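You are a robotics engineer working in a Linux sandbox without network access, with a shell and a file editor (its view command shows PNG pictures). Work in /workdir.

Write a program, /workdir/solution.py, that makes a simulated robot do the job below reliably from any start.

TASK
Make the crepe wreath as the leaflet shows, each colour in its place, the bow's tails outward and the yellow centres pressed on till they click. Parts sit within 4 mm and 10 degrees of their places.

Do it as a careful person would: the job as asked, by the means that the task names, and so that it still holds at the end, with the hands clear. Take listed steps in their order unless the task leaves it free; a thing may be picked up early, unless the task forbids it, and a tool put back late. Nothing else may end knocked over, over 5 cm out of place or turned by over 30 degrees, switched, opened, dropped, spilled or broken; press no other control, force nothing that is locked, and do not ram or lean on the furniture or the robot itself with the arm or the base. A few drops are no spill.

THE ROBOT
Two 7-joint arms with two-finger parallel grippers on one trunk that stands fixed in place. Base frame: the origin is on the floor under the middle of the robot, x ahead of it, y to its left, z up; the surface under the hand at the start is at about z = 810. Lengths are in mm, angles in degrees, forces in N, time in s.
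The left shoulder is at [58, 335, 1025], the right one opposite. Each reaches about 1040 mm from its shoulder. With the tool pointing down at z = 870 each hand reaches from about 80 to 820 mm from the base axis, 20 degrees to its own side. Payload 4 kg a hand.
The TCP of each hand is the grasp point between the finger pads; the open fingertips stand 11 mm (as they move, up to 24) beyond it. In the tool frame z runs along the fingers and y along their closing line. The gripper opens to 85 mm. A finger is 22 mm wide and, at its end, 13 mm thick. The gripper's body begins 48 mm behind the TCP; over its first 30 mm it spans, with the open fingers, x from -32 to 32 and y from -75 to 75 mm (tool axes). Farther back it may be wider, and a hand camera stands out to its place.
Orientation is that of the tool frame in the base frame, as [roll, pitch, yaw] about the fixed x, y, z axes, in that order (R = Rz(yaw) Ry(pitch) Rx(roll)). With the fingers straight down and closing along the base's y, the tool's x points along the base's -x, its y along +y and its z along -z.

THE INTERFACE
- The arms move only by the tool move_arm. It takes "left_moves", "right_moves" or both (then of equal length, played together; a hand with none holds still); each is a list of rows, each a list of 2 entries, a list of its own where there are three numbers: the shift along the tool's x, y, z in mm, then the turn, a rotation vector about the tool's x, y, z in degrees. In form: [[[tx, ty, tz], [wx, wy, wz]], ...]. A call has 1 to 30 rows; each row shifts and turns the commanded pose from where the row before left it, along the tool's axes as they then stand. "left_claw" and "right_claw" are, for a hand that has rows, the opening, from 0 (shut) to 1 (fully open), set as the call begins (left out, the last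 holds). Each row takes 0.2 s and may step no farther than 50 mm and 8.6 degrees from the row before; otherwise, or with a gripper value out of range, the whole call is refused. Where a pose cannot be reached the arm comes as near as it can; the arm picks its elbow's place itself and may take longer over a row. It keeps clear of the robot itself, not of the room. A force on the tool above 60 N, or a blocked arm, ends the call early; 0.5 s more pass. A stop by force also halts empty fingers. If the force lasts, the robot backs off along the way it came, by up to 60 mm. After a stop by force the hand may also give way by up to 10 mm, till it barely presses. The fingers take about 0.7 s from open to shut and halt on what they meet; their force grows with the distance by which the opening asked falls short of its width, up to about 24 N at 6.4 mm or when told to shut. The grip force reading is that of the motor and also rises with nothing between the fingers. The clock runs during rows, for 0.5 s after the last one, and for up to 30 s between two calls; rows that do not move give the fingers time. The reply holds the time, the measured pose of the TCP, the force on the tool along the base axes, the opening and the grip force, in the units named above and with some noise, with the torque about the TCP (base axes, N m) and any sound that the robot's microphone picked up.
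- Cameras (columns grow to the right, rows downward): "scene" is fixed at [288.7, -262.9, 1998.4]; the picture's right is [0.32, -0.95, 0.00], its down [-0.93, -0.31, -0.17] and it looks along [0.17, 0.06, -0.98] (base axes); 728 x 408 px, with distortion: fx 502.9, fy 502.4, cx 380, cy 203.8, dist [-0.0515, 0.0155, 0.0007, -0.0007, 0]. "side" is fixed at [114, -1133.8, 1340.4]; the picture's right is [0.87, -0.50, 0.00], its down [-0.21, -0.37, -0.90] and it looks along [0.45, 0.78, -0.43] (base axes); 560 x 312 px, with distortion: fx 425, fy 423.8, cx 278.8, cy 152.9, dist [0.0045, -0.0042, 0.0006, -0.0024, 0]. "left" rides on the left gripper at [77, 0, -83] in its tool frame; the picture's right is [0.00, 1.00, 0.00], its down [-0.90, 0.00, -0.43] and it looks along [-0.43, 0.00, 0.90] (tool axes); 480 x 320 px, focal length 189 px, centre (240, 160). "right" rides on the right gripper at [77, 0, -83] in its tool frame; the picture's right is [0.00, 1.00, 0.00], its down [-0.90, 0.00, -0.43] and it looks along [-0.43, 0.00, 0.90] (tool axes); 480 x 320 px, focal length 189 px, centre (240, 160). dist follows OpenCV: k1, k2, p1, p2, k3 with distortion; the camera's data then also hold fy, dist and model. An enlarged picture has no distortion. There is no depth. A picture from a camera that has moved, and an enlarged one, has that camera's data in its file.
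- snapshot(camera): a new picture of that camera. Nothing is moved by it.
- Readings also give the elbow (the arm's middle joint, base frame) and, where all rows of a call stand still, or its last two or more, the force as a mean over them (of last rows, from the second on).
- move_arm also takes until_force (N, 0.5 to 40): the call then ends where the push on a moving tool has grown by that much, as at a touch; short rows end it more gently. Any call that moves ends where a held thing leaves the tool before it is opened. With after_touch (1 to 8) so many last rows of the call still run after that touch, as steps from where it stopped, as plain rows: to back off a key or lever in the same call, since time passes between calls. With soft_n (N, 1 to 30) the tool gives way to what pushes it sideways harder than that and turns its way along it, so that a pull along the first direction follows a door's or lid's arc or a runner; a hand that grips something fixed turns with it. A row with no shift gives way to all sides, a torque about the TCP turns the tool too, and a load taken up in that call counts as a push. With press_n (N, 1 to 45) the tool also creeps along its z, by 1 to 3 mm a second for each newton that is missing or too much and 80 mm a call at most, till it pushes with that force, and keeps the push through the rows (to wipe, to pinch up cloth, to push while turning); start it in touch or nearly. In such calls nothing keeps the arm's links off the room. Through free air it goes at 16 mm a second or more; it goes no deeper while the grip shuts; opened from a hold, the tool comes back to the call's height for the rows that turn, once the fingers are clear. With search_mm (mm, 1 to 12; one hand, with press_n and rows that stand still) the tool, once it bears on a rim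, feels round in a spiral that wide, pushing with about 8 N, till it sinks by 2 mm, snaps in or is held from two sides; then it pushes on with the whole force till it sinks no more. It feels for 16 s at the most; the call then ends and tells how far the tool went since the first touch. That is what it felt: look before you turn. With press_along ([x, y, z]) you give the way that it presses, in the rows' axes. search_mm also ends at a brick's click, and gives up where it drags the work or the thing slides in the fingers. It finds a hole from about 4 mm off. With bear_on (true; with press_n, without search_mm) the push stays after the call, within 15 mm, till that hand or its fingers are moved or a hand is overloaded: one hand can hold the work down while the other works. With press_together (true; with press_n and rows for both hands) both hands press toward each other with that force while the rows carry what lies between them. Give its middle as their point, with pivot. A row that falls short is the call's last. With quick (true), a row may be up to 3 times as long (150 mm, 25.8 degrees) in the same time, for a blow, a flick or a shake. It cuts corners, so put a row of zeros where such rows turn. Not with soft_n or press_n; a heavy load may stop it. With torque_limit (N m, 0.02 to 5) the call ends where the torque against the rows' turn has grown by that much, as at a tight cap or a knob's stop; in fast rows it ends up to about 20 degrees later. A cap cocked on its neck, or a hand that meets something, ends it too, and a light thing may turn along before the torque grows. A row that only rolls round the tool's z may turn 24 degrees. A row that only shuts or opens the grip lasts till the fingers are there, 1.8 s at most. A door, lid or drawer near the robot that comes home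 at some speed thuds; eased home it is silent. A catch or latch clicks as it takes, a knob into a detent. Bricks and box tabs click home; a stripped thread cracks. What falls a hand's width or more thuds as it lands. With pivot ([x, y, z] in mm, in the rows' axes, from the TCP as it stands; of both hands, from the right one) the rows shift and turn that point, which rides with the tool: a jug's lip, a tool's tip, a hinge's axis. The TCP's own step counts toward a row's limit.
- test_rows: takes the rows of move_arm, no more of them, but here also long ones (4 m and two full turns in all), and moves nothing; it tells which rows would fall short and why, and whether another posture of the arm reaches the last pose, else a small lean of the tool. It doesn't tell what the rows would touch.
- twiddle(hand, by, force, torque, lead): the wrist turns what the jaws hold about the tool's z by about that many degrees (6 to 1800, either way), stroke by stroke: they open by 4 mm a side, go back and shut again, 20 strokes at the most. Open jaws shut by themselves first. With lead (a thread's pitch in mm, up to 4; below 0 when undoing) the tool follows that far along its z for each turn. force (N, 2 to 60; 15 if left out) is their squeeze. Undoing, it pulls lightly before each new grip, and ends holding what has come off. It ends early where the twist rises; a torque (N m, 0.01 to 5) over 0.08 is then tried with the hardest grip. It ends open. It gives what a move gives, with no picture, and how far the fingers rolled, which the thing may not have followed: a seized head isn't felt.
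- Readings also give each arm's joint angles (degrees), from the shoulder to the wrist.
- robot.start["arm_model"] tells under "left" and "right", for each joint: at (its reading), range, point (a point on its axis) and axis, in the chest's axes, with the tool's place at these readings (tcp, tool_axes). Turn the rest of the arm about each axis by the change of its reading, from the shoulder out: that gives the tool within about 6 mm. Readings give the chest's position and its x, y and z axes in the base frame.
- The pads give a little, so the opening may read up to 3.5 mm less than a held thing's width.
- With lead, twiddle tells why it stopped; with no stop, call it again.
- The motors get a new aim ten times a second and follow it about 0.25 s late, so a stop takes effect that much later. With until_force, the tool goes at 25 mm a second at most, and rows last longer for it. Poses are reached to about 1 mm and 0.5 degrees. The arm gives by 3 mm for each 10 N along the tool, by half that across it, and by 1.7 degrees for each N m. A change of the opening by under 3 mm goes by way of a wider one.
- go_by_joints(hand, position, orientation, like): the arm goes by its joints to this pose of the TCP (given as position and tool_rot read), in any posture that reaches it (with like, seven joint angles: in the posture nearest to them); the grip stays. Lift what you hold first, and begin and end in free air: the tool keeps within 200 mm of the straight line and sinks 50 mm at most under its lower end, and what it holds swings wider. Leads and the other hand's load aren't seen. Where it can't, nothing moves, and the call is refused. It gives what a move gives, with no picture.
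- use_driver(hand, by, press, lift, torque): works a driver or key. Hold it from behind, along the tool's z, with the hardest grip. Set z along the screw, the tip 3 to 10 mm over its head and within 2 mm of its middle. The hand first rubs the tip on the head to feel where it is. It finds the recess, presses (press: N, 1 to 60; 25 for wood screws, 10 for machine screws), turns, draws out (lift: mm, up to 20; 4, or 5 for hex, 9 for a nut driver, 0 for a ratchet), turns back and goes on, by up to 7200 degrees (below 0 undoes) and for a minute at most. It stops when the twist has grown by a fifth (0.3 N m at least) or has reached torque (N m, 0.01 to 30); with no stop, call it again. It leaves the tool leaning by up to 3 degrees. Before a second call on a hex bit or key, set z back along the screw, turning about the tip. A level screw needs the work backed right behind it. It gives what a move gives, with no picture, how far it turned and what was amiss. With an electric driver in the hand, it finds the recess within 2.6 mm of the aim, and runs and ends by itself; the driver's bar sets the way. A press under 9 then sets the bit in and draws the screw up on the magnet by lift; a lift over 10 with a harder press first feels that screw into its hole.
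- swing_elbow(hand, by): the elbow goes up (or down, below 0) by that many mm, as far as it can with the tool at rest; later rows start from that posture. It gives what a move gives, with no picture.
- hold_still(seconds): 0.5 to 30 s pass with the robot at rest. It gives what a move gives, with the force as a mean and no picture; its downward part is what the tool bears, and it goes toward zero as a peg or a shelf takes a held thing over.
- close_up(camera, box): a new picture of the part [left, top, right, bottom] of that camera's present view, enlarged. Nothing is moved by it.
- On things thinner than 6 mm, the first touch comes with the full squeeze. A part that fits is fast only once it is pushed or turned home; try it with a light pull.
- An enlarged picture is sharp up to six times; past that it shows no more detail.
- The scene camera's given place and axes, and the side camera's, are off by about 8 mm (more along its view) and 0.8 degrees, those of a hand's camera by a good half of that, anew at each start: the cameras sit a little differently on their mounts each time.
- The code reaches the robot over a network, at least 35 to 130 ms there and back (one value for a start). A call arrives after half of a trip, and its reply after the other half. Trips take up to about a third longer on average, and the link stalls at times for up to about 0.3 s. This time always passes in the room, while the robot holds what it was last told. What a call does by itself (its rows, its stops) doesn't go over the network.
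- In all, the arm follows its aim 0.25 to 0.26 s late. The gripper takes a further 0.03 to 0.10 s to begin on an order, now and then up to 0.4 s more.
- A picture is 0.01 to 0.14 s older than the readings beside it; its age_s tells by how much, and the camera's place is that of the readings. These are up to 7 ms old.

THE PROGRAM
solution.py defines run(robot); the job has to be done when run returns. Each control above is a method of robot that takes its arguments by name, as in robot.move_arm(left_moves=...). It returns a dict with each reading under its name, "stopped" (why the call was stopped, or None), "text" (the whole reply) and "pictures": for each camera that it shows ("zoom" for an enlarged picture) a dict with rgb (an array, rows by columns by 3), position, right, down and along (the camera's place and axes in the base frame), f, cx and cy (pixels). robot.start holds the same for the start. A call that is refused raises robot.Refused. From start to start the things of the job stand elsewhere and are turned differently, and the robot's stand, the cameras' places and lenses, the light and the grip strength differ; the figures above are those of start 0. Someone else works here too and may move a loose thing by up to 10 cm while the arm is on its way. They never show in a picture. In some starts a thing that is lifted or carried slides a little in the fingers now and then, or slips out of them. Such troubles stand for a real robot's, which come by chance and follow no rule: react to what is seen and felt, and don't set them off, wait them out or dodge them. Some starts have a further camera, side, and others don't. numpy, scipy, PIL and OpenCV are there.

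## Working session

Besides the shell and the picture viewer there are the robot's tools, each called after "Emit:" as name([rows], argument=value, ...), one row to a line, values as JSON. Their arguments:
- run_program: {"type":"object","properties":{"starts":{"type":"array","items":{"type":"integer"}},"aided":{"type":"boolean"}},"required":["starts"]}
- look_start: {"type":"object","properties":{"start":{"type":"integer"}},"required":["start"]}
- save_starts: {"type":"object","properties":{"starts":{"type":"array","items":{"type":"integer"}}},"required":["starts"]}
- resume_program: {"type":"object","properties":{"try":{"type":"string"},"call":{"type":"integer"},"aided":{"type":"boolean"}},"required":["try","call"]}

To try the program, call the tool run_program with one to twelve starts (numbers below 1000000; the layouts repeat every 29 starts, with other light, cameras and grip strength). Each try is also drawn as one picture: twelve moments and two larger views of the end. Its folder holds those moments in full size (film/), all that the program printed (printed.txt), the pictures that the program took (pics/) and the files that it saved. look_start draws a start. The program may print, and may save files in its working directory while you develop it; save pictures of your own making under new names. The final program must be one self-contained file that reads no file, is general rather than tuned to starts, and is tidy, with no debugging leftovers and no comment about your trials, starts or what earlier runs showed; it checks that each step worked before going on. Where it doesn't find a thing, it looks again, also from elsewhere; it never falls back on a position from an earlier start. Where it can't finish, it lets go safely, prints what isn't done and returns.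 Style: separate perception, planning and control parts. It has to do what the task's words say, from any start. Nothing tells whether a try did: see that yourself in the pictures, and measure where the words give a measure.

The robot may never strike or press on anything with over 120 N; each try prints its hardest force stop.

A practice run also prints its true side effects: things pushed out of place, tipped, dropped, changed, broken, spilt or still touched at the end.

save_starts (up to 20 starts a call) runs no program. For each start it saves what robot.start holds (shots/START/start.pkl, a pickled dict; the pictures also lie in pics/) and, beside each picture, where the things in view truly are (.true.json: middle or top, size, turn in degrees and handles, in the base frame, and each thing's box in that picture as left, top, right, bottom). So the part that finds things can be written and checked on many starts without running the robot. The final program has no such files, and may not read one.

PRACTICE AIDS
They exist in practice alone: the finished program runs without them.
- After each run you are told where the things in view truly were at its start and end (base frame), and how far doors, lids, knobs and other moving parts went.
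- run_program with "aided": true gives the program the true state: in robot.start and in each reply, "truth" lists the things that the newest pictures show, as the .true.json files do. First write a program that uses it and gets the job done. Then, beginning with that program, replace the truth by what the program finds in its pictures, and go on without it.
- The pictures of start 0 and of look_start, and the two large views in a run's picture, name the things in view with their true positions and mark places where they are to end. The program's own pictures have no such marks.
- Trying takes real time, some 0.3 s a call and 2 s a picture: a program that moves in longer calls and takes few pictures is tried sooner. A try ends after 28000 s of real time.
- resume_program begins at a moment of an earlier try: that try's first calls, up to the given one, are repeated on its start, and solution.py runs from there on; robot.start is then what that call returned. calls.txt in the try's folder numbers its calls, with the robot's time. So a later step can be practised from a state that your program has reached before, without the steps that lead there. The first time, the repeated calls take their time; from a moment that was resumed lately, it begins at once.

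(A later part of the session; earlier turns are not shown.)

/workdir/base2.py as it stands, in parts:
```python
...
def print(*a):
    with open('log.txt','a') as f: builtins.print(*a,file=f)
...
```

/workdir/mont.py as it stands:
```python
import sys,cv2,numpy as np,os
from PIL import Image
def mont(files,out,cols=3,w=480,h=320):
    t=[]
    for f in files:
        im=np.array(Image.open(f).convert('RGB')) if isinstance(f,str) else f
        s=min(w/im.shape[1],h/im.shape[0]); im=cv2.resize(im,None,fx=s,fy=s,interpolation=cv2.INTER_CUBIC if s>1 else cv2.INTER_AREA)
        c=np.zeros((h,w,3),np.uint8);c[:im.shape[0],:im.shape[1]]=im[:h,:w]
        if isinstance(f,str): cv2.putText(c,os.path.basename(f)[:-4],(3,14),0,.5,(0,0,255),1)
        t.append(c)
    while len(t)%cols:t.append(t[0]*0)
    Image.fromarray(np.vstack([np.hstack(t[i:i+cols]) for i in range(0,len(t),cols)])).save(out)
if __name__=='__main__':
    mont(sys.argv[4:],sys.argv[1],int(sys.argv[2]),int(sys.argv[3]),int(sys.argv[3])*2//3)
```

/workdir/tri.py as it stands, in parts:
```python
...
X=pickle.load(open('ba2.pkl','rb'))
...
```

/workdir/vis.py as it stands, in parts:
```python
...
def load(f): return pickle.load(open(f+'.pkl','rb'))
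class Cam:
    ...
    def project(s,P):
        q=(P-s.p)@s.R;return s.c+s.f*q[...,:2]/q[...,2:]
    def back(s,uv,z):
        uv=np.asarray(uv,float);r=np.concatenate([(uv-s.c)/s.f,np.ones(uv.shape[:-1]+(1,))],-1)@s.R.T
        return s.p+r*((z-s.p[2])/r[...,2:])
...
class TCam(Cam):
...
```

Emit:
run_program(starts=[0,17,9,3,8,15,21,24,26,14], aided=true)

```text
start 0: the program ran to its end; ended at 30 s after 24 calls; force stops 0; side effects: none; picture: runs/009_start0/film.png
truly, at the start (base frame, mm): wreath ring middle [544.0, -205.0, 832.0], turned -92.0 degrees; leaf pair middle [280.0, -340.0, 814.0], turned 81.0 degrees; pink crepe bloom middle [511.0, 8.0, 816.0], turned -102.0 degrees; leaf pair middle [450.0, -421.0, 814.0], turned -138.0 degrees; white crepe bloom middle [511.0, 144.0, 816.0], turned -83.0 degrees; leaf pair middle [719.0, -736.0, 814.0], turned -5.0 degrees; orange crepe bloom middle [666.0, 148.0, 816.0], turned -82.0 degrees; leaf pair middle [657.0, -570.0, 814.0], turned -53.0 degrees; pink crepe bloom middle [582.0, 239.0, 816.0], turned 3.0 degrees; leaf pair middle [811.0, -496.0, 814.0], turned 117.0 degrees; white crepe bloom middle [634.0, 45.0, 816.0], turned -4.0 degrees; leaf pair middle [537.0, -556.0, 814.0], turned -111.0 degrees; orange crepe bloom middle [357.0, -77.0, 816.0], turned 90.0 degrees; crepe bow middle [580.0, -425.0, 820.0], turned -173.0 degrees; small flower centre middle [311.0, 188.0, 817.0], turned -7.0 degrees; small flower centre middle [374.0, 88.0, 817.0], turned -105.0 degrees
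truly, at the end (base frame, mm): wreath ring middle [544.0, -205.0, 832.0], turned -92.0 degrees; leaf pair middle [280.0, -340.0, 814.0], turned 81.0 degrees; pink crepe bloom middle [511.0, 8.0, 816.0], turned -102.0 degrees; leaf pair middle [450.0, -421.0, 814.0], turned -138.0 degrees; white crepe bloom middle [511.0, 144.0, 816.0], turned -83.0 degrees; leaf pair middle [719.0, -736.0, 814.0], turned -5.0 degrees; orange crepe bloom middle [666.0, 148.0, 816.0], turned -82.0 degrees; leaf pair middle [657.0, -570.0, 814.0], turned -53.0 degrees; pink crepe bloom middle [582.0, 239.0, 816.0], turned 3.0 degrees; leaf pair middle [811.0, -496.0, 814.0], turned 117.0 degrees; white crepe bloom middle [634.0, 45.0, 816.0], turned -4.0 degrees; leaf pair middle [537.0, -556.0, 814.0], turned -111.0 degrees; orange crepe bloom middle [357.0, -77.0, 816.0], turned 90.0 degrees; crepe bow middle [580.0, -425.0, 820.0], turned -173.0 degrees; small flower centre middle [311.0, 188.0, 817.0], turned -7.0 degrees; small flower centre middle [374.0, 88.0, 817.0], turned -105.0 degrees

start 17: the program ran to its end; ended at 30 s after 24 calls; force stops 0; side effects: none; picture: runs/009_start17/film.png
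truly, at the start (base frame, mm): wreath ring middle [558.0, -100.0, 832.0], turned -90.0 degrees; leaf pair middle [821.0, -446.0, 814.0], turned 36.0 degrees; pink crepe bloom middle [596.0, 142.0, 816.0], turned -88.0 degrees; leaf pair middle [517.0, -345.0, 814.0], turned 105.0 degrees; white crepe bloom middle [516.0, 256.0, 816.0], turned -107.0 degrees; leaf pair middle [631.0, -268.0, 814.0], turned -176.0 degrees; orange crepe bloom middle [398.0, 419.0, 816.0], turned 93.0 degrees; leaf pair middle [580.0, -612.0, 814.0], turned -107.0 degrees; pink crepe bloom middle [378.0, -14.0, 816.0], turned 19.0 degrees; leaf pair middle [412.0, -340.0, 814.0], turned -68.0 degrees; white crepe bloom middle [437.0, 143.0, 816.0], turned 77.0 degrees; leaf pair middle [750.0, -612.0, 814.0], turned -64.0 degrees; orange crepe bloom middle [784.0, 306.0, 816.0], turned 61.0 degrees; crepe bow middle [650.0, -355.0, 820.0], turned 174.0 degrees; small flower centre middle [701.0, 91.0, 817.0], turned 120.0 degrees; small flower centre middle [410.0, 295.0, 817.0], turned 159.0 degrees
truly, at the end (base frame, mm): wreath ring middle [558.0, -100.0, 832.0], turned -90.0 degrees; leaf pair middle [821.0, -446.0, 814.0], turned 36.0 degrees; pink crepe bloom middle [596.0, 142.0, 816.0], turned -88.0 degrees; leaf pair middle [517.0, -345.0, 814.0], turned 105.0 degrees; white crepe bloom middle [516.0, 256.0, 816.0], turned -107.0 degrees; leaf pair middle [631.0, -268.0, 814.0], turned -176.0 degrees; orange crepe bloom middle [398.0, 419.0, 816.0], turned 93.0 degrees; leaf pair middle [580.0, -612.0, 814.0], turned -107.0 degrees; pink crepe bloom middle [378.0, -14.0, 816.0], turned 19.0 degrees; leaf pair middle [412.0, -340.0, 814.0], turned -68.0 degrees; white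 crepe bloom middle [437.0, 143.0, 816.0], turned 77.0 degrees; leaf pair middle [750.0, -612.0, 814.0], turned -64.0 degrees; orange crepe bloom middle [784.0, 306.0, 816.0], turned 61.0 degrees; crepe bow middle [650.0, -355.0, 820.0], turned 174.0 degrees; small flower centre middle [701.0, 91.0, 817.0], turned 120.0 degrees; small flower centre middle [410.0, 295.0, 817.0], turned 159.0 degrees

start 9: the program ran to its end; ended at 29 s after 24 calls; force stops 0; side effects: none; picture: runs/009_start9/film.png
truly, at the start (base frame, mm): wreath ring middle [558.0, -150.0, 832.0], turned -90.0 degrees; leaf pair middle [595.0, -301.0, 814.0], turned 179.0 degrees; pink crepe bloom middle [477.0, 72.0, 816.0], turned 58.0 degrees; leaf pair middle [504.0, -503.0, 814.0], turned -105.0 degrees; white crepe bloom middle [362.0, -85.0, 816.0], turned -122.0 degrees; leaf pair middle [585.0, -433.0, 814.0], turned -103.0 degrees; orange crepe bloom middle [684.0, 275.0, 816.0], turned 35.0 degrees; leaf pair middle [361.0, -527.0, 814.0], turned 164.0 degrees; pink crepe bloom middle [547.0, 231.0, 816.0], turned -18.0 degrees; leaf pair middle [551.0, -615.0, 814.0], turned 23.0 degrees; white crepe bloom middle [602.0, 88.0, 816.0], turned 177.0 degrees; leaf pair middle [378.0, -411.0, 814.0], turned -83.0 degrees; orange crepe bloom middle [287.0, 162.0, 816.0], turned -65.0 degrees; crepe bow middle [720.0, -476.0, 820.0], turned -102.0 degrees; small flower centre middle [431.0, 221.0, 817.0], turned -66.0 degrees; small flower centre middle [278.0, 66.0, 817.0], turned -113.0 degrees
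truly, at the end (base frame, mm): wreath ring middle [558.0, -150.0, 832.0], turned -90.0 degrees; leaf pair middle [595.0, -301.0, 814.0], turned 179.0 degrees; pink crepe bloom middle [477.0, 72.0, 816.0], turned 58.0 degrees; leaf pair middle [504.0, -503.0, 814.0], turned -105.0 degrees; white crepe bloom middle [362.0, -85.0, 816.0], turned -122.0 degrees; leaf pair middle [585.0, -433.0, 814.0], turned -103.0 degrees; orange crepe bloom middle [684.0, 275.0, 816.0], turned 35.0 degrees; leaf pair middle [361.0, -527.0, 814.0], turned 164.0 degrees; pink crepe bloom middle [547.0, 231.0, 816.0], turned -18.0 degrees; leaf pair middle [551.0, -615.0, 814.0], turned 23.0 degrees; white crepe bloom middle [602.0, 88.0, 816.0], turned 177.0 degrees; leaf pair middle [378.0, -411.0, 814.0], turned -83.0 degrees; orange crepe bloom middle [287.0, 162.0, 816.0], turned -65.0 degrees; crepe bow middle [720.0, -476.0, 820.0], turned -102.0 degrees; small flower centre middle [431.0, 221.0, 817.0], turned -66.0 degrees; small flower centre middle [278.0, 66.0, 817.0], turned -113.0 degrees

start 3: the program ran to its end; ended at 30 s after 24 calls; force stops 0; side effects: none; picture: runs/009_start3/film.png
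truly, at the start (base frame, mm): wreath ring middle [436.0, -181.0, 832.0], turned 8.0 degrees; leaf pair middle [508.0, -385.0, 814.0], turned 6.0 degrees; pink crepe bloom middle [320.0, 28.0, 816.0], turned 167.0 degrees; leaf pair middle [618.0, -84.0, 814.0], turned 92.0 degrees; white crepe bloom middle [477.0, 216.0, 816.0], turned 76.0 degrees; leaf pair middle [331.0, -440.0, 814.0], turned -105.0 degrees; orange crepe bloom middle [625.0, 52.0, 816.0], turned 35.0 degrees; leaf pair middle [358.0, -572.0, 814.0], turned 51.0 degrees; pink crepe bloom middle [520.0, 346.0, 816.0], turned 78.0 degrees; leaf pair middle [546.0, -491.0, 814.0], turned -136.0 degrees; white crepe bloom middle [689.0, 284.0, 816.0], turned 0.0 degrees; leaf pair middle [643.0, -219.0, 814.0], turned -72.0 degrees; orange crepe bloom middle [475.0, 40.0, 816.0], turned 83.0 degrees; crepe bow middle [862.0, -430.0, 820.0], turned 5.0 degrees; small flower centre middle [446.0, 292.0, 817.0], turned 164.0 degrees; small flower centre middle [687.0, 212.0, 817.0], turned -164.0 degrees
truly, at the end (base frame, mm): wreath ring middle [436.0, -181.0, 832.0], turned 8.0 degrees; leaf pair middle [508.0, -385.0, 814.0], turned 6.0 degrees; pink crepe bloom middle [320.0, 28.0, 816.0], turned 167.0 degrees; leaf pair middle [618.0, -84.0, 814.0], turned 92.0 degrees; white crepe bloom middle [477.0, 216.0, 816.0], turned 76.0 degrees; leaf pair middle [331.0, -440.0, 814.0], turned -105.0 degrees; orange crepe bloom middle [625.0, 52.0, 816.0], turned 35.0 degrees; leaf pair middle [358.0, -572.0, 814.0], turned 51.0 degrees; pink crepe bloom middle [520.0, 346.0, 816.0], turned 78.0 degrees; leaf pair middle [546.0, -491.0, 814.0], turned -136.0 degrees; white crepe bloom middle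 [689.0, 284.0, 816.0], turned 0.0 degrees; leaf pair middle [643.0, -219.0, 814.0], turned -72.0 degrees; orange crepe bloom middle [475.0, 40.0, 816.0], turned 83.0 degrees; crepe bow middle [862.0, -430.0, 820.0], turned 5.0 degrees; small flower centre middle [446.0, 292.0, 817.0], turned 164.0 degrees; small flower centre middle [687.0, 212.0, 817.0], turned -164.0 degrees

start 8: the program ran to its end; ended at 31 s after 24 calls; force stops 0; side effects: none; picture: runs/009_start8/film.png
truly, at the start (base frame, mm): wreath ring middle [714.0, -176.0, 832.0], turned -90.0 degrees; leaf pair middle [503.0, -216.0, 814.0], turned -162.0 degrees; pink crepe bloom middle [425.0, 117.0, 816.0], turned -79.0 degrees; leaf pair middle [608.0, -567.0, 814.0], turned -114.0 degrees; white crepe bloom middle [509.0, 6.0, 816.0], turned 65.0 degrees; leaf pair middle [717.0, -391.0, 814.0], turned -111.0 degrees; orange crepe bloom middle [781.0, 4.0, 816.0], turned -86.0 degrees; leaf pair middle [591.0, -676.0, 814.0], turned -158.0 degrees; pink crepe bloom middle [559.0, 209.0, 816.0], turned 62.0 degrees; leaf pair middle [839.0, -649.0, 814.0], turned 163.0 degrees; white crepe bloom middle [633.0, 39.0, 816.0], turned -26.0 degrees; leaf pair middle [718.0, -613.0, 814.0], turned -79.0 degrees; orange crepe bloom middle [461.0, -104.0, 816.0], turned 101.0 degrees; crepe bow middle [854.0, -474.0, 820.0], turned -84.0 degrees; small flower centre middle [1014.0, 125.0, 817.0], turned 108.0 degrees; small flower centre middle [644.0, 158.0, 817.0], turned 157.0 degrees
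truly, at the end (base frame, mm): wreath ring middle [714.0, -176.0, 832.0], turned -90.0 degrees; leaf pair middle [503.0, -216.0, 814.0], turned -162.0 degrees; pink crepe bloom middle [425.0, 117.0, 816.0], turned -79.0 degrees; leaf pair middle [608.0, -567.0, 814.0], turned -114.0 degrees; white crepe bloom middle [509.0, 6.0, 816.0], turned 65.0 degrees; leaf pair middle [717.0, -391.0, 814.0], turned -111.0 degrees; orange crepe bloom middle [781.0, 4.0, 816.0], turned -86.0 degrees; leaf pair middle [591.0, -676.0, 814.0], turned -158.0 degrees; pink crepe bloom middle [559.0, 209.0, 816.0], turned 62.0 degrees; leaf pair middle [839.0, -649.0, 814.0], turned 163.0 degrees; white crepe bloom middle [633.0, 39.0, 816.0], turned -26.0 degrees; leaf pair middle [718.0, -613.0, 814.0], turned -79.0 degrees; orange crepe bloom middle [461.0, -104.0, 816.0], turned 101.0 degrees; crepe bow middle [854.0, -474.0, 820.0], turned -84.0 degrees; small flower centre middle [1014.0, 125.0, 817.0], turned 108.0 degrees; small flower centre middle [644.0, 158.0, 817.0], turned 157.0 degrees

start 15: the program ran to its end; ended at 31 s after 24 calls; force stops 0; side effects: none; picture: runs/009_start15/film.png
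truly, at the start (base frame, mm): wreath ring middle [673.0, -292.0, 832.0], turned -88.0 degrees; leaf pair middle [742.0, -520.0, 814.0], turned 109.0 degrees; pink crepe bloom middle [655.0, -26.0, 816.0], turned -88.0 degrees; leaf pair middle [605.0, -514.0, 814.0], turned -101.0 degrees; white crepe bloom middle [599.0, 173.0, 816.0], turned 3.0 degrees; leaf pair middle [492.0, -285.0, 814.0], turned -66.0 degrees; orange crepe bloom middle [724.0, 228.0, 816.0], turned 144.0 degrees; leaf pair middle [396.0, -343.0, 814.0], turned -83.0 degrees; pink crepe bloom middle [429.0, 172.0, 816.0], turned -13.0 degrees; leaf pair middle [752.0, -639.0, 814.0], turned 22.0 degrees; white crepe bloom middle [766.0, 5.0, 816.0], turned -53.0 degrees; leaf pair middle [914.0, -758.0, 814.0], turned -178.0 degrees; orange crepe bloom middle [511.0, -6.0, 816.0], turned -125.0 degrees; crepe bow middle [902.0, -530.0, 820.0], turned -15.0 degrees; small flower centre middle [422.0, -107.0, 817.0], turned -50.0 degrees; small flower centre middle [619.0, 57.0, 817.0], turned 54.0 degrees
truly, at the end (base frame, mm): wreath ring middle [673.0, -292.0, 832.0], turned -88.0 degrees; leaf pair middle [742.0, -520.0, 814.0], turned 109.0 degrees; pink crepe bloom middle [655.0, -26.0, 816.0], turned -88.0 degrees; leaf pair middle [605.0, -514.0, 814.0], turned -101.0 degrees; white crepe bloom middle [599.0, 173.0, 816.0], turned 3.0 degrees; leaf pair middle [492.0, -285.0, 814.0], turned -66.0 degrees; orange crepe bloom middle [724.0, 228.0, 816.0], turned 144.0 degrees; leaf pair middle [396.0, -343.0, 814.0], turned -83.0 degrees; pink crepe bloom middle [429.0, 172.0, 816.0], turned -13.0 degrees; leaf pair middle [752.0, -639.0, 814.0], turned 22.0 degrees; white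 crepe bloom middle [766.0, 5.0, 816.0], turned -53.0 degrees; leaf pair middle [914.0, -758.0, 814.0], turned -178.0 degrees; orange crepe bloom middle [511.0, -6.0, 816.0], turned -125.0 degrees; crepe bow middle [902.0, -530.0, 820.0], turned -15.0 degrees; small flower centre middle [422.0, -107.0, 817.0], turned -50.0 degrees; small flower centre middle [619.0, 57.0, 817.0], turned 54.0 degrees

start 21: the program ran to its end; ended at 30 s after 24 calls; force stops 0; side effects: none; picture: runs/009_start21/film.png
truly, at the start (base frame, mm): wreath ring middle [452.0, -170.0, 832.0], turned 178.0 degrees; leaf pair middle [472.0, -400.0, 814.0], turned 5.0 degrees; pink crepe bloom middle [677.0, -210.0, 816.0], turned -7.0 degrees; leaf pair middle [700.0, -708.0, 814.0], turned 88.0 degrees; white crepe bloom middle [633.0, 157.0, 816.0], turned -171.0 degrees; leaf pair middle [877.0, -493.0, 814.0], turned 174.0 degrees; orange crepe bloom middle [772.0, 77.0, 816.0], turned 44.0 degrees; leaf pair middle [622.0, -434.0, 814.0], turned -111.0 degrees; pink crepe bloom middle [329.0, 17.0, 816.0], turned 174.0 degrees; leaf pair middle [522.0, -682.0, 814.0], turned 71.0 degrees; white crepe bloom middle [648.0, -13.0, 816.0], turned -92.0 degrees; leaf pair middle [660.0, -586.0, 814.0], turned 10.0 degrees; orange crepe bloom middle [520.0, 38.0, 816.0], turned -28.0 degrees; crepe bow middle [423.0, -559.0, 820.0], turned -91.0 degrees; small flower centre middle [409.0, 6.0, 817.0], turned -38.0 degrees; small flower centre middle [474.0, 130.0, 817.0], turned 145.0 degrees
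truly, at the end (base frame, mm): wreath ring middle [452.0, -170.0, 832.0], turned 178.0 degrees; leaf pair middle [472.0, -400.0, 814.0], turned 5.0 degrees; pink crepe bloom middle [677.0, -210.0, 816.0], turned -7.0 degrees; leaf pair middle [700.0, -708.0, 814.0], turned 88.0 degrees; white crepe bloom middle [633.0, 157.0, 816.0], turned -171.0 degrees; leaf pair middle [877.0, -493.0, 814.0], turned 174.0 degrees; orange crepe bloom middle [772.0, 77.0, 816.0], turned 44.0 degrees; leaf pair middle [622.0, -434.0, 814.0], turned -111.0 degrees; pink crepe bloom middle [329.0, 17.0, 816.0], turned 174.0 degrees; leaf pair middle [522.0, -682.0, 814.0], turned 71.0 degrees; white crepe bloom middle [648.0, -13.0, 816.0], turned -92.0 degrees; leaf pair middle [660.0, -586.0, 814.0], turned 10.0 degrees; orange crepe bloom middle [520.0, 38.0, 816.0], turned -28.0 degrees; crepe bow middle [423.0, -559.0, 820.0], turned -91.0 degrees; small flower centre middle [409.0, 6.0, 817.0], turned -38.0 degrees; small flower centre middle [474.0, 130.0, 817.0], turned 145.0 degrees

start 24: the program ran to its end; ended at 29 s after 24 calls; force stops 0; side effects: none; picture: runs/009_start24/film.png
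truly, at the start (base frame, mm): wreath ring middle [389.0, -253.0, 832.0], turned 153.0 degrees; leaf pair middle [336.0, -488.0, 814.0], turned 84.0 degrees; pink crepe bloom middle [560.0, 17.0, 816.0], turned -112.0 degrees; leaf pair middle [596.0, -332.0, 814.0], turned -75.0 degrees; white crepe bloom middle [329.0, 91.0, 816.0], turned 80.0 degrees; leaf pair middle [785.0, -663.0, 814.0], turned -9.0 degrees; orange crepe bloom middle [669.0, 46.0, 816.0], turned -25.0 degrees; leaf pair middle [375.0, -661.0, 814.0], turned -26.0 degrees; pink crepe bloom middle [788.0, 119.0, 816.0], turned 78.0 degrees; leaf pair middle [585.0, -653.0, 814.0], turned 21.0 degrees; white crepe bloom middle [613.0, -142.0, 816.0], turned 107.0 degrees; leaf pair middle [563.0, -761.0, 814.0], turned 24.0 degrees; orange crepe bloom middle [455.0, -27.0, 816.0], turned -9.0 degrees; crepe bow middle [529.0, -497.0, 820.0], turned -50.0 degrees; small flower centre middle [566.0, 140.0, 817.0], turned -134.0 degrees; small flower centre middle [493.0, 139.0, 817.0], turned 120.0 degrees
truly, at the end (base frame, mm): wreath ring middle [389.0, -253.0, 832.0], turned 153.0 degrees; leaf pair middle [336.0, -488.0, 814.0], turned 84.0 degrees; pink crepe bloom middle [560.0, 17.0, 816.0], turned -112.0 degrees; leaf pair middle [596.0, -332.0, 814.0], turned -75.0 degrees; white crepe bloom middle [329.0, 91.0, 816.0], turned 80.0 degrees; leaf pair middle [785.0, -663.0, 814.0], turned -9.0 degrees; orange crepe bloom middle [669.0, 46.0, 816.0], turned -25.0 degrees; leaf pair middle [375.0, -661.0, 814.0], turned -26.0 degrees; pink crepe bloom middle [788.0, 119.0, 816.0], turned 78.0 degrees; leaf pair middle [585.0, -653.0, 814.0], turned 21.0 degrees; white crepe bloom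 middle [613.0, -142.0, 816.0], turned 107.0 degrees; leaf pair middle [563.0, -761.0, 814.0], turned 24.0 degrees; orange crepe bloom middle [455.0, -27.0, 816.0], turned -9.0 degrees; crepe bow middle [529.0, -497.0, 820.0], turned -50.0 degrees; small flower centre middle [566.0, 140.0, 817.0], turned -134.0 degrees; small flower centre middle [493.0, 139.0, 817.0], turned 120.0 degrees

start 26: the program ran to its end; ended at 29 s after 24 calls; force stops 0; side effects: none; picture: runs/009_start26/film.png
truly, at the start (base frame, mm): wreath ring middle [392.0, -330.0, 832.0], turned 83.0 degrees; leaf pair middle [656.0, -538.0, 814.0], turned 120.0 degrees; pink crepe bloom middle [663.0, -78.0, 816.0], turned -68.0 degrees; leaf pair middle [330.0, -560.0, 814.0], turned 90.0 degrees; white crepe bloom middle [531.0, -71.0, 816.0], turned 10.0 degrees; leaf pair middle [431.0, -536.0, 814.0], turned -126.0 degrees; orange crepe bloom middle [738.0, 37.0, 816.0], turned -18.0 degrees; leaf pair middle [421.0, -788.0, 814.0], turned 130.0 degrees; pink crepe bloom middle [607.0, 42.0, 816.0], turned -28.0 degrees; leaf pair middle [625.0, -672.0, 814.0], turned -97.0 degrees; white crepe bloom middle [496.0, 68.0, 816.0], turned 111.0 degrees; leaf pair middle [838.0, -664.0, 814.0], turned 129.0 degrees; orange crepe bloom middle [334.0, -129.0, 816.0], turned -98.0 degrees; crepe bow middle [616.0, -230.0, 820.0], turned -62.0 degrees; small flower centre middle [364.0, -33.0, 817.0], turned -41.0 degrees; small flower centre middle [755.0, 163.0, 817.0], turned 162.0 degrees
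truly, at the end (base frame, mm): wreath ring middle [392.0, -330.0, 832.0], turned 83.0 degrees; leaf pair middle [656.0, -538.0, 814.0], turned 120.0 degrees; pink crepe bloom middle [663.0, -78.0, 816.0], turned -68.0 degrees; leaf pair middle [330.0, -560.0, 814.0], turned 90.0 degrees; white crepe bloom middle [531.0, -71.0, 816.0], turned 10.0 degrees; leaf pair middle [431.0, -536.0, 814.0], turned -126.0 degrees; orange crepe bloom middle [738.0, 37.0, 816.0], turned -18.0 degrees; leaf pair middle [421.0, -788.0, 814.0], turned 130.0 degrees; pink crepe bloom middle [607.0, 42.0, 816.0], turned -28.0 degrees; leaf pair middle [625.0, -672.0, 814.0], turned -97.0 degrees; white crepe bloom middle [496.0, 68.0, 816.0], turned 111.0 degrees; leaf pair middle [838.0, -664.0, 814.0], turned 129.0 degrees; orange crepe bloom middle [334.0, -129.0, 816.0], turned -98.0 degrees; crepe bow middle [616.0, -230.0, 820.0], turned -62.0 degrees; small flower centre middle [364.0, -33.0, 817.0], turned -41.0 degrees; small flower centre middle [755.0, 163.0, 817.0], turned 162.0 degrees

start 14: the program ran to its end; ended at 29 s after 24 calls; force stops 0; side effects: none; picture: runs/009_start14/film.png
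truly, at the start (base frame, mm): wreath ring middle [660.0, -179.0, 832.0], turned 0.0 degrees; leaf pair middle [478.0, -442.0, 814.0], turned 66.0 degrees; pink crepe bloom middle [608.0, 290.0, 816.0], turned 65.0 degrees; leaf pair middle [572.0, -403.0, 814.0], turned -107.0 degrees; white crepe bloom middle [541.0, 164.0, 816.0], turned -12.0 degrees; leaf pair middle [668.0, -417.0, 814.0], turned 75.0 degrees; orange crepe bloom middle [743.0, 106.0, 816.0], turned 23.0 degrees; leaf pair middle [584.0, -563.0, 814.0], turned 17.0 degrees; pink crepe bloom middle [464.0, -135.0, 816.0], turned -5.0 degrees; leaf pair middle [479.0, -643.0, 814.0], turned 3.0 degrees; white crepe bloom middle [688.0, 1.0, 816.0], turned -173.0 degrees; leaf pair middle [947.0, -421.0, 814.0], turned 71.0 degrees; orange crepe bloom middle [561.0, 50.0, 816.0], turned -111.0 degrees; crepe bow middle [756.0, -365.0, 820.0], turned 177.0 degrees; small flower centre middle [720.0, 215.0, 817.0], turned 40.0 degrees; small flower centre middle [612.0, 203.0, 817.0], turned -74.0 degrees
truly, at the end (base frame, mm): wreath ring middle [660.0, -179.0, 832.0], turned 0.0 degrees; leaf pair middle [478.0, -442.0, 814.0], turned 66.0 degrees; pink crepe bloom middle [608.0, 290.0, 816.0], turned 65.0 degrees; leaf pair middle [572.0, -403.0, 814.0], turned -107.0 degrees; white crepe bloom middle [541.0, 164.0, 816.0], turned -12.0 degrees; leaf pair middle [668.0, -417.0, 814.0], turned 75.0 degrees; orange crepe bloom middle [743.0, 106.0, 816.0], turned 23.0 degrees; leaf pair middle [584.0, -563.0, 814.0], turned 17.0 degrees; pink crepe bloom middle [464.0, -135.0, 816.0], turned -5.0 degrees; leaf pair middle [479.0, -643.0, 814.0], turned 3.0 degrees; white crepe bloom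 middle [688.0, 1.0, 816.0], turned -173.0 degrees; leaf pair middle [947.0, -421.0, 814.0], turned 71.0 degrees; orange crepe bloom middle [561.0, 50.0, 816.0], turned -111.0 degrees; crepe bow middle [756.0, -365.0, 820.0], turned 177.0 degrees; small flower centre middle [720.0, 215.0, 817.0], turned 40.0 degrees; small flower centre middle [612.0, 203.0, 817.0], turned -74.0 degrees
```

```bash
cd /workdir; python3 mont.py m.png 4 480 $(for s in 3 24 8; do for k in right_sur0 right_sur3 left_sur3 panel; do echo runs/009_start$s/$k.png; done; done)
```

```text
(no output)
```

View /workdir/m.png

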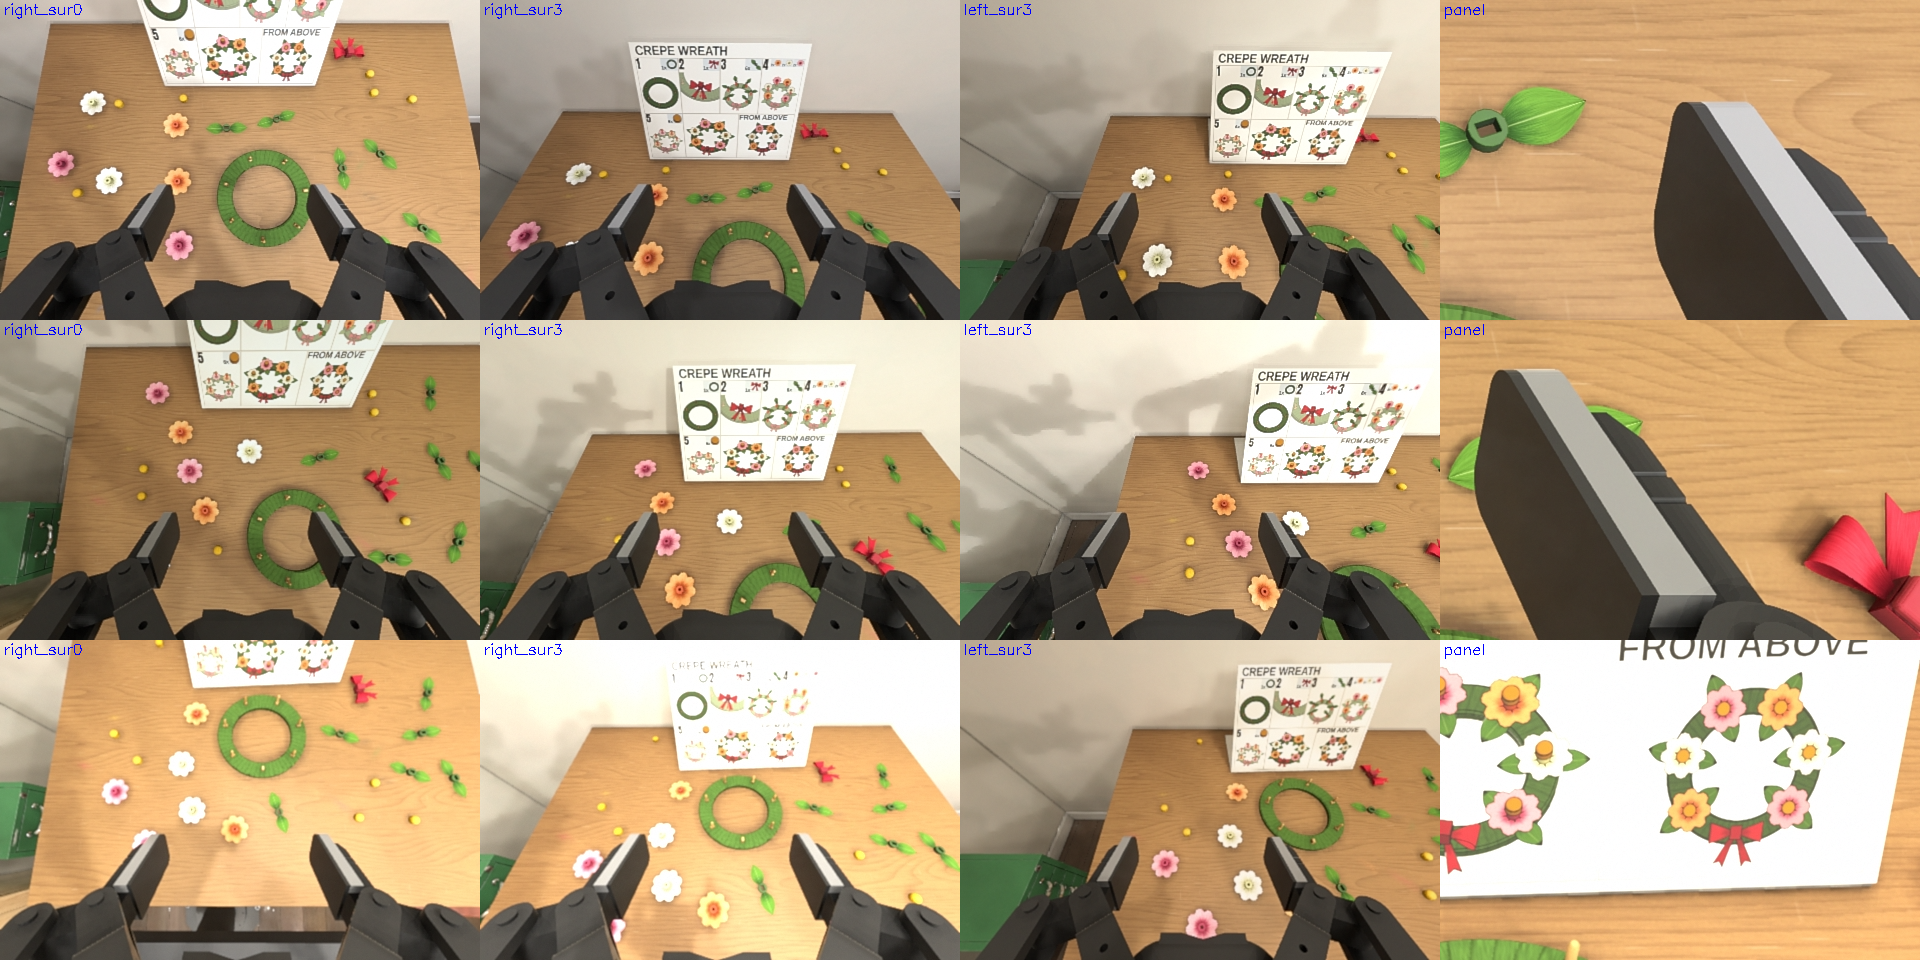

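```bash
cd /workdir; cat > t3.py <<'E'
from vis import *
from tri import X
from mont import mont
def tri(obs):
    cams=[TCam(load(f'runs/009_start{st}/{k}'),X.get((st,k.split('_')[0]),np.zeros(6))[:6]) for st,k,_ in obs];uv=[np.array(o[2],float) for o in obs]
    r=least_squares(lambda P:np.concatenate([c.project(P)-u for c,u in zip(cams,uv)]),cams[0].back(uv[0],900))
    return r.x,r.fun.std()
if __name__=='__main__':
  ims=[]
  for k in ('right_sur3','left_sur3'):
    p=load(f'runs/009_start17/{k}');ims.append(cv2.resize(p['rgb'][20:180,120:440],None,fx=3,fy=3,interpolation=cv2.INTER_CUBIC))
  for st in (17,9): ims.append(load(f'runs/009_start{st}/panel')['rgb'])
  mont(ims,'m.png',2,960,480)
E
python3 t3.py
```

```text
(no output)
```

View /workdir/m.png

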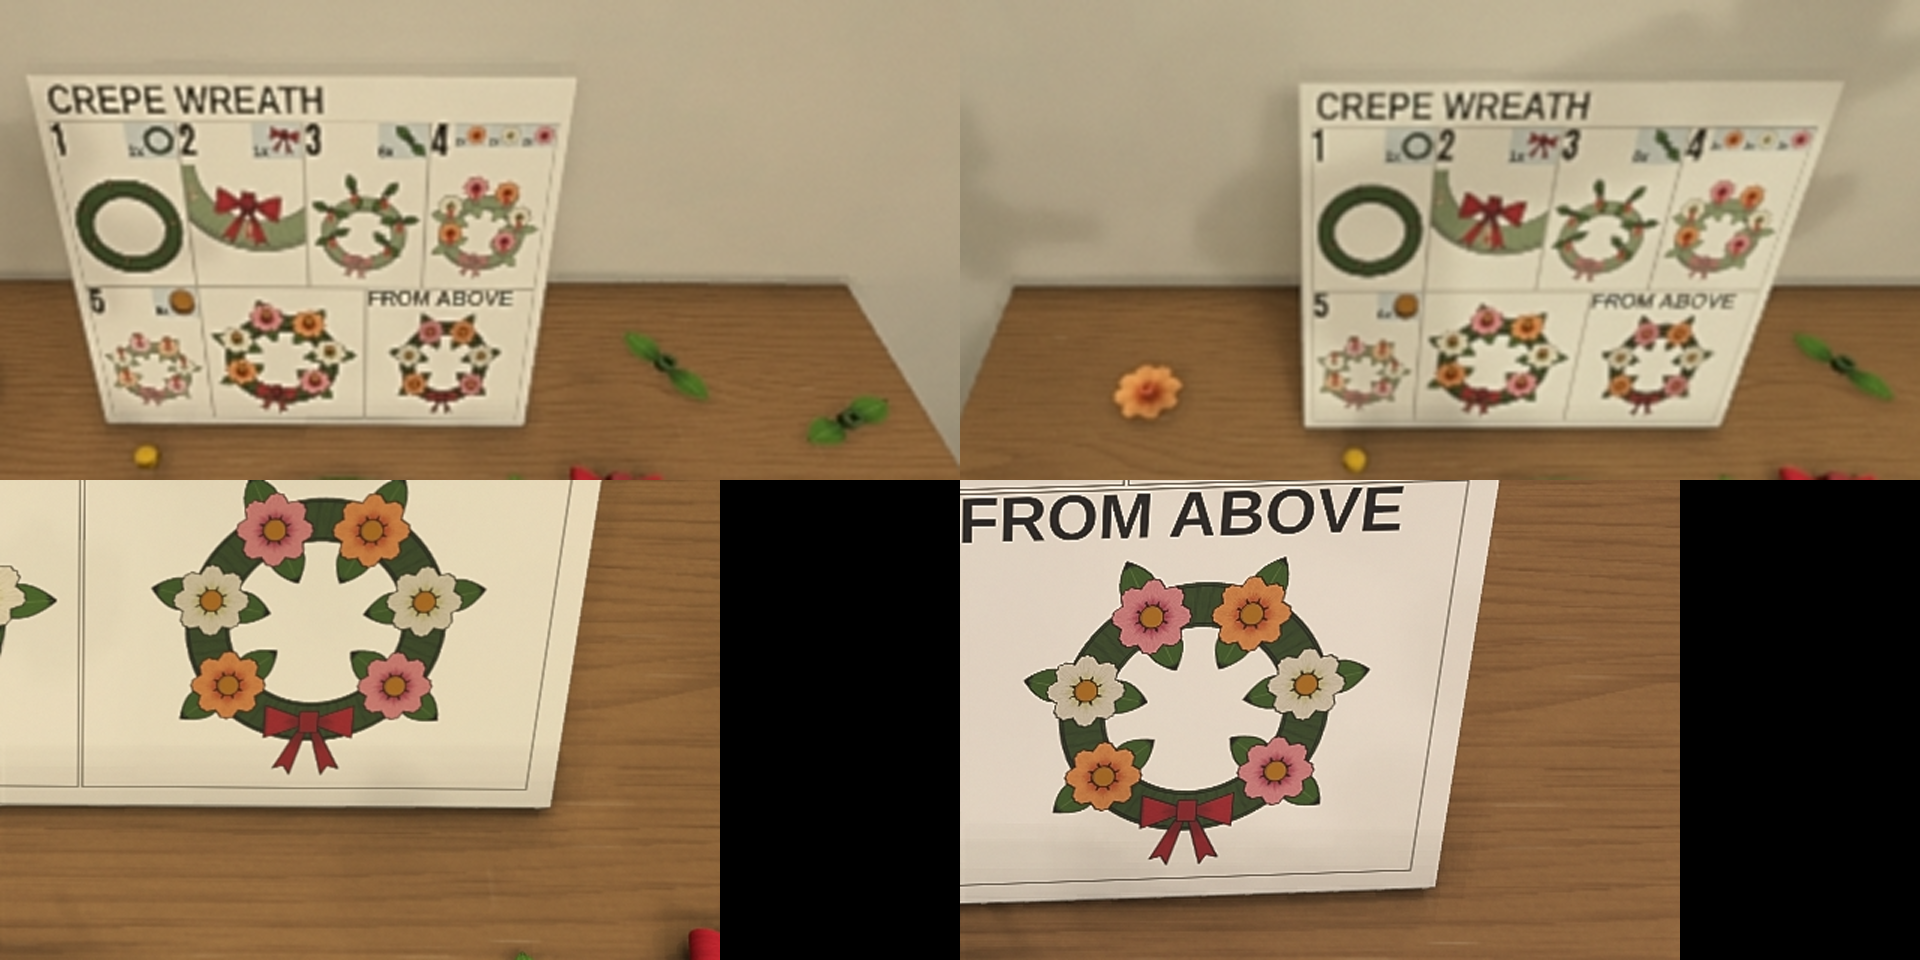

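```bash
cd /workdir; cat > t4.py <<'E'
from t3 import *
f=lambda u,v:((u%960)/3+120,v/3+20)
C={}
for n,a,b in (('TL',(27,76),(1299,83)),('TR',(577,78),(1843,82)),('BL',(107,423),(1304,427)),('BR',(524,425),(1720,426))):
    C[n],e=tri([(17,'right_sur3',f(*a)),(17,'left_sur3',f(*b))]);print(n,C[n],e)
ex=C['BR']-C['BL'];ex/=np.linalg.norm(ex);ey=C['TL']+C['TR']-C['BL']-C['BR'];print(np.linalg.norm(ey)/2,np.degrees(np.arctan2(ey[0],ey[2])));ey/=np.linalg.norm(ey)
p=load('runs/009_start17/panel');cam=TCam(p,X[17,'right'][:6])
g=np.arange(0,150,.15);U_,V_=np.meshgrid(g-150,g[::-1]);P=C['BR']+U_[...,None]*ex+V_[...,None]*ey
uv=(cam.project(P)-.5).astype(np.float32);im=cv2.remap(p['rgb'],uv[...,0],uv[...,1],cv2.INTER_CUBIC)
cv2.imwrite('m.png',im[...,::-1])
E
python3 t4.py
```

```text
TL [ 894.82   140.715 1073.161] 0.07812236466190338
TR [ 893.985 -281.531 1073.105] 0.30117334691171344
BL [741.649 140.945 812.817] 0.056991599150858475
BR [ 741.637 -281.542  814.2  ] 0.15556501399914371
301.23137928682144 30.47184692015594
```

View /workdir/m.png

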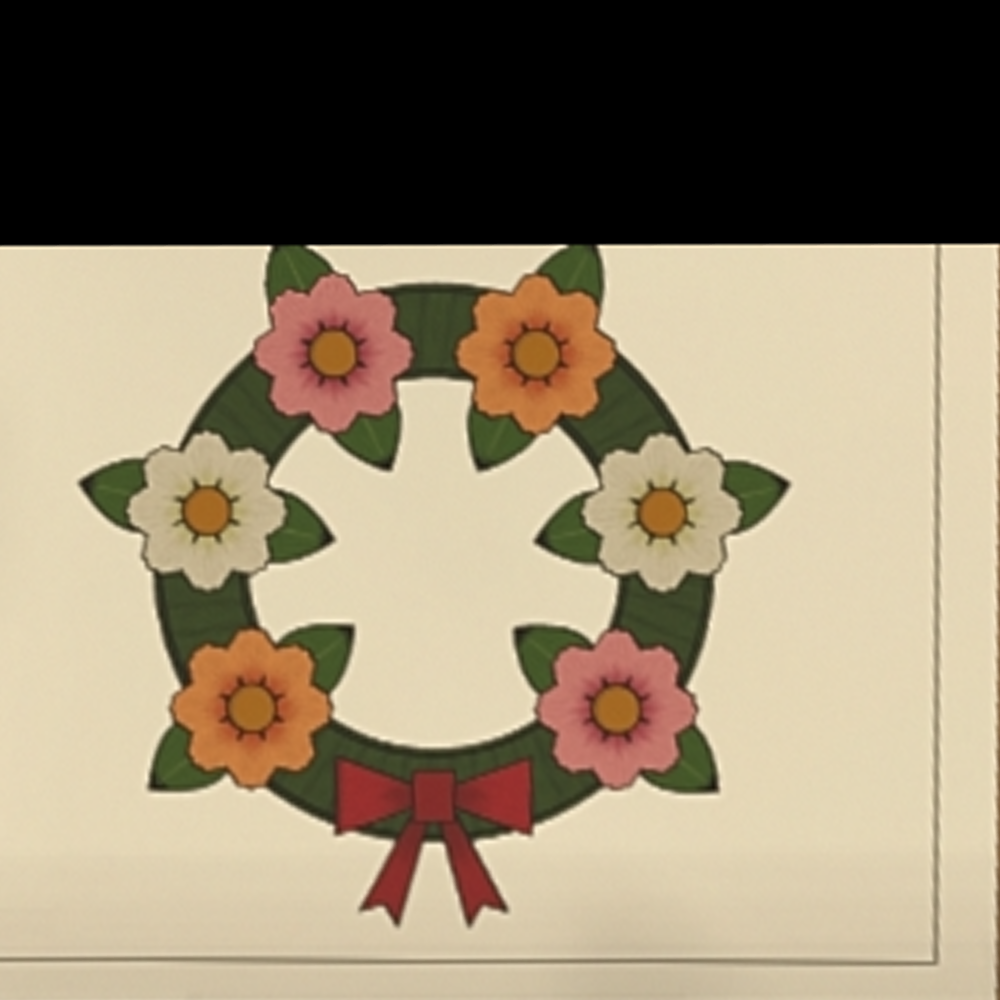

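```bash
cd /workdir; cat > t5.py <<'E'
from vis import *
from tri import X
p=load('runs/009_start17/right_fc');cam=TCam(p,X[17,'right'][:6],tool=True)
g=(255*(p['rgb']/255.)**.6).astype(np.uint8);cam.rgb=g
im=cv2.resize(g,None,fx=3,fy=3,interpolation=cv2.INTER_CUBIC)
p2=load('runs/009_start17/right_fa');g=(255*(p2['rgb']/255.)**.6).astype(np.uint8)
im2=cv2.resize(g,None,fx=3,fy=3,interpolation=cv2.INTER_CUBIC)
cv2.imwrite('m.png',np.vstack([im,im2[:800]])[...,::-1])
E
python3 t5.py
```

```text
(no output)
```

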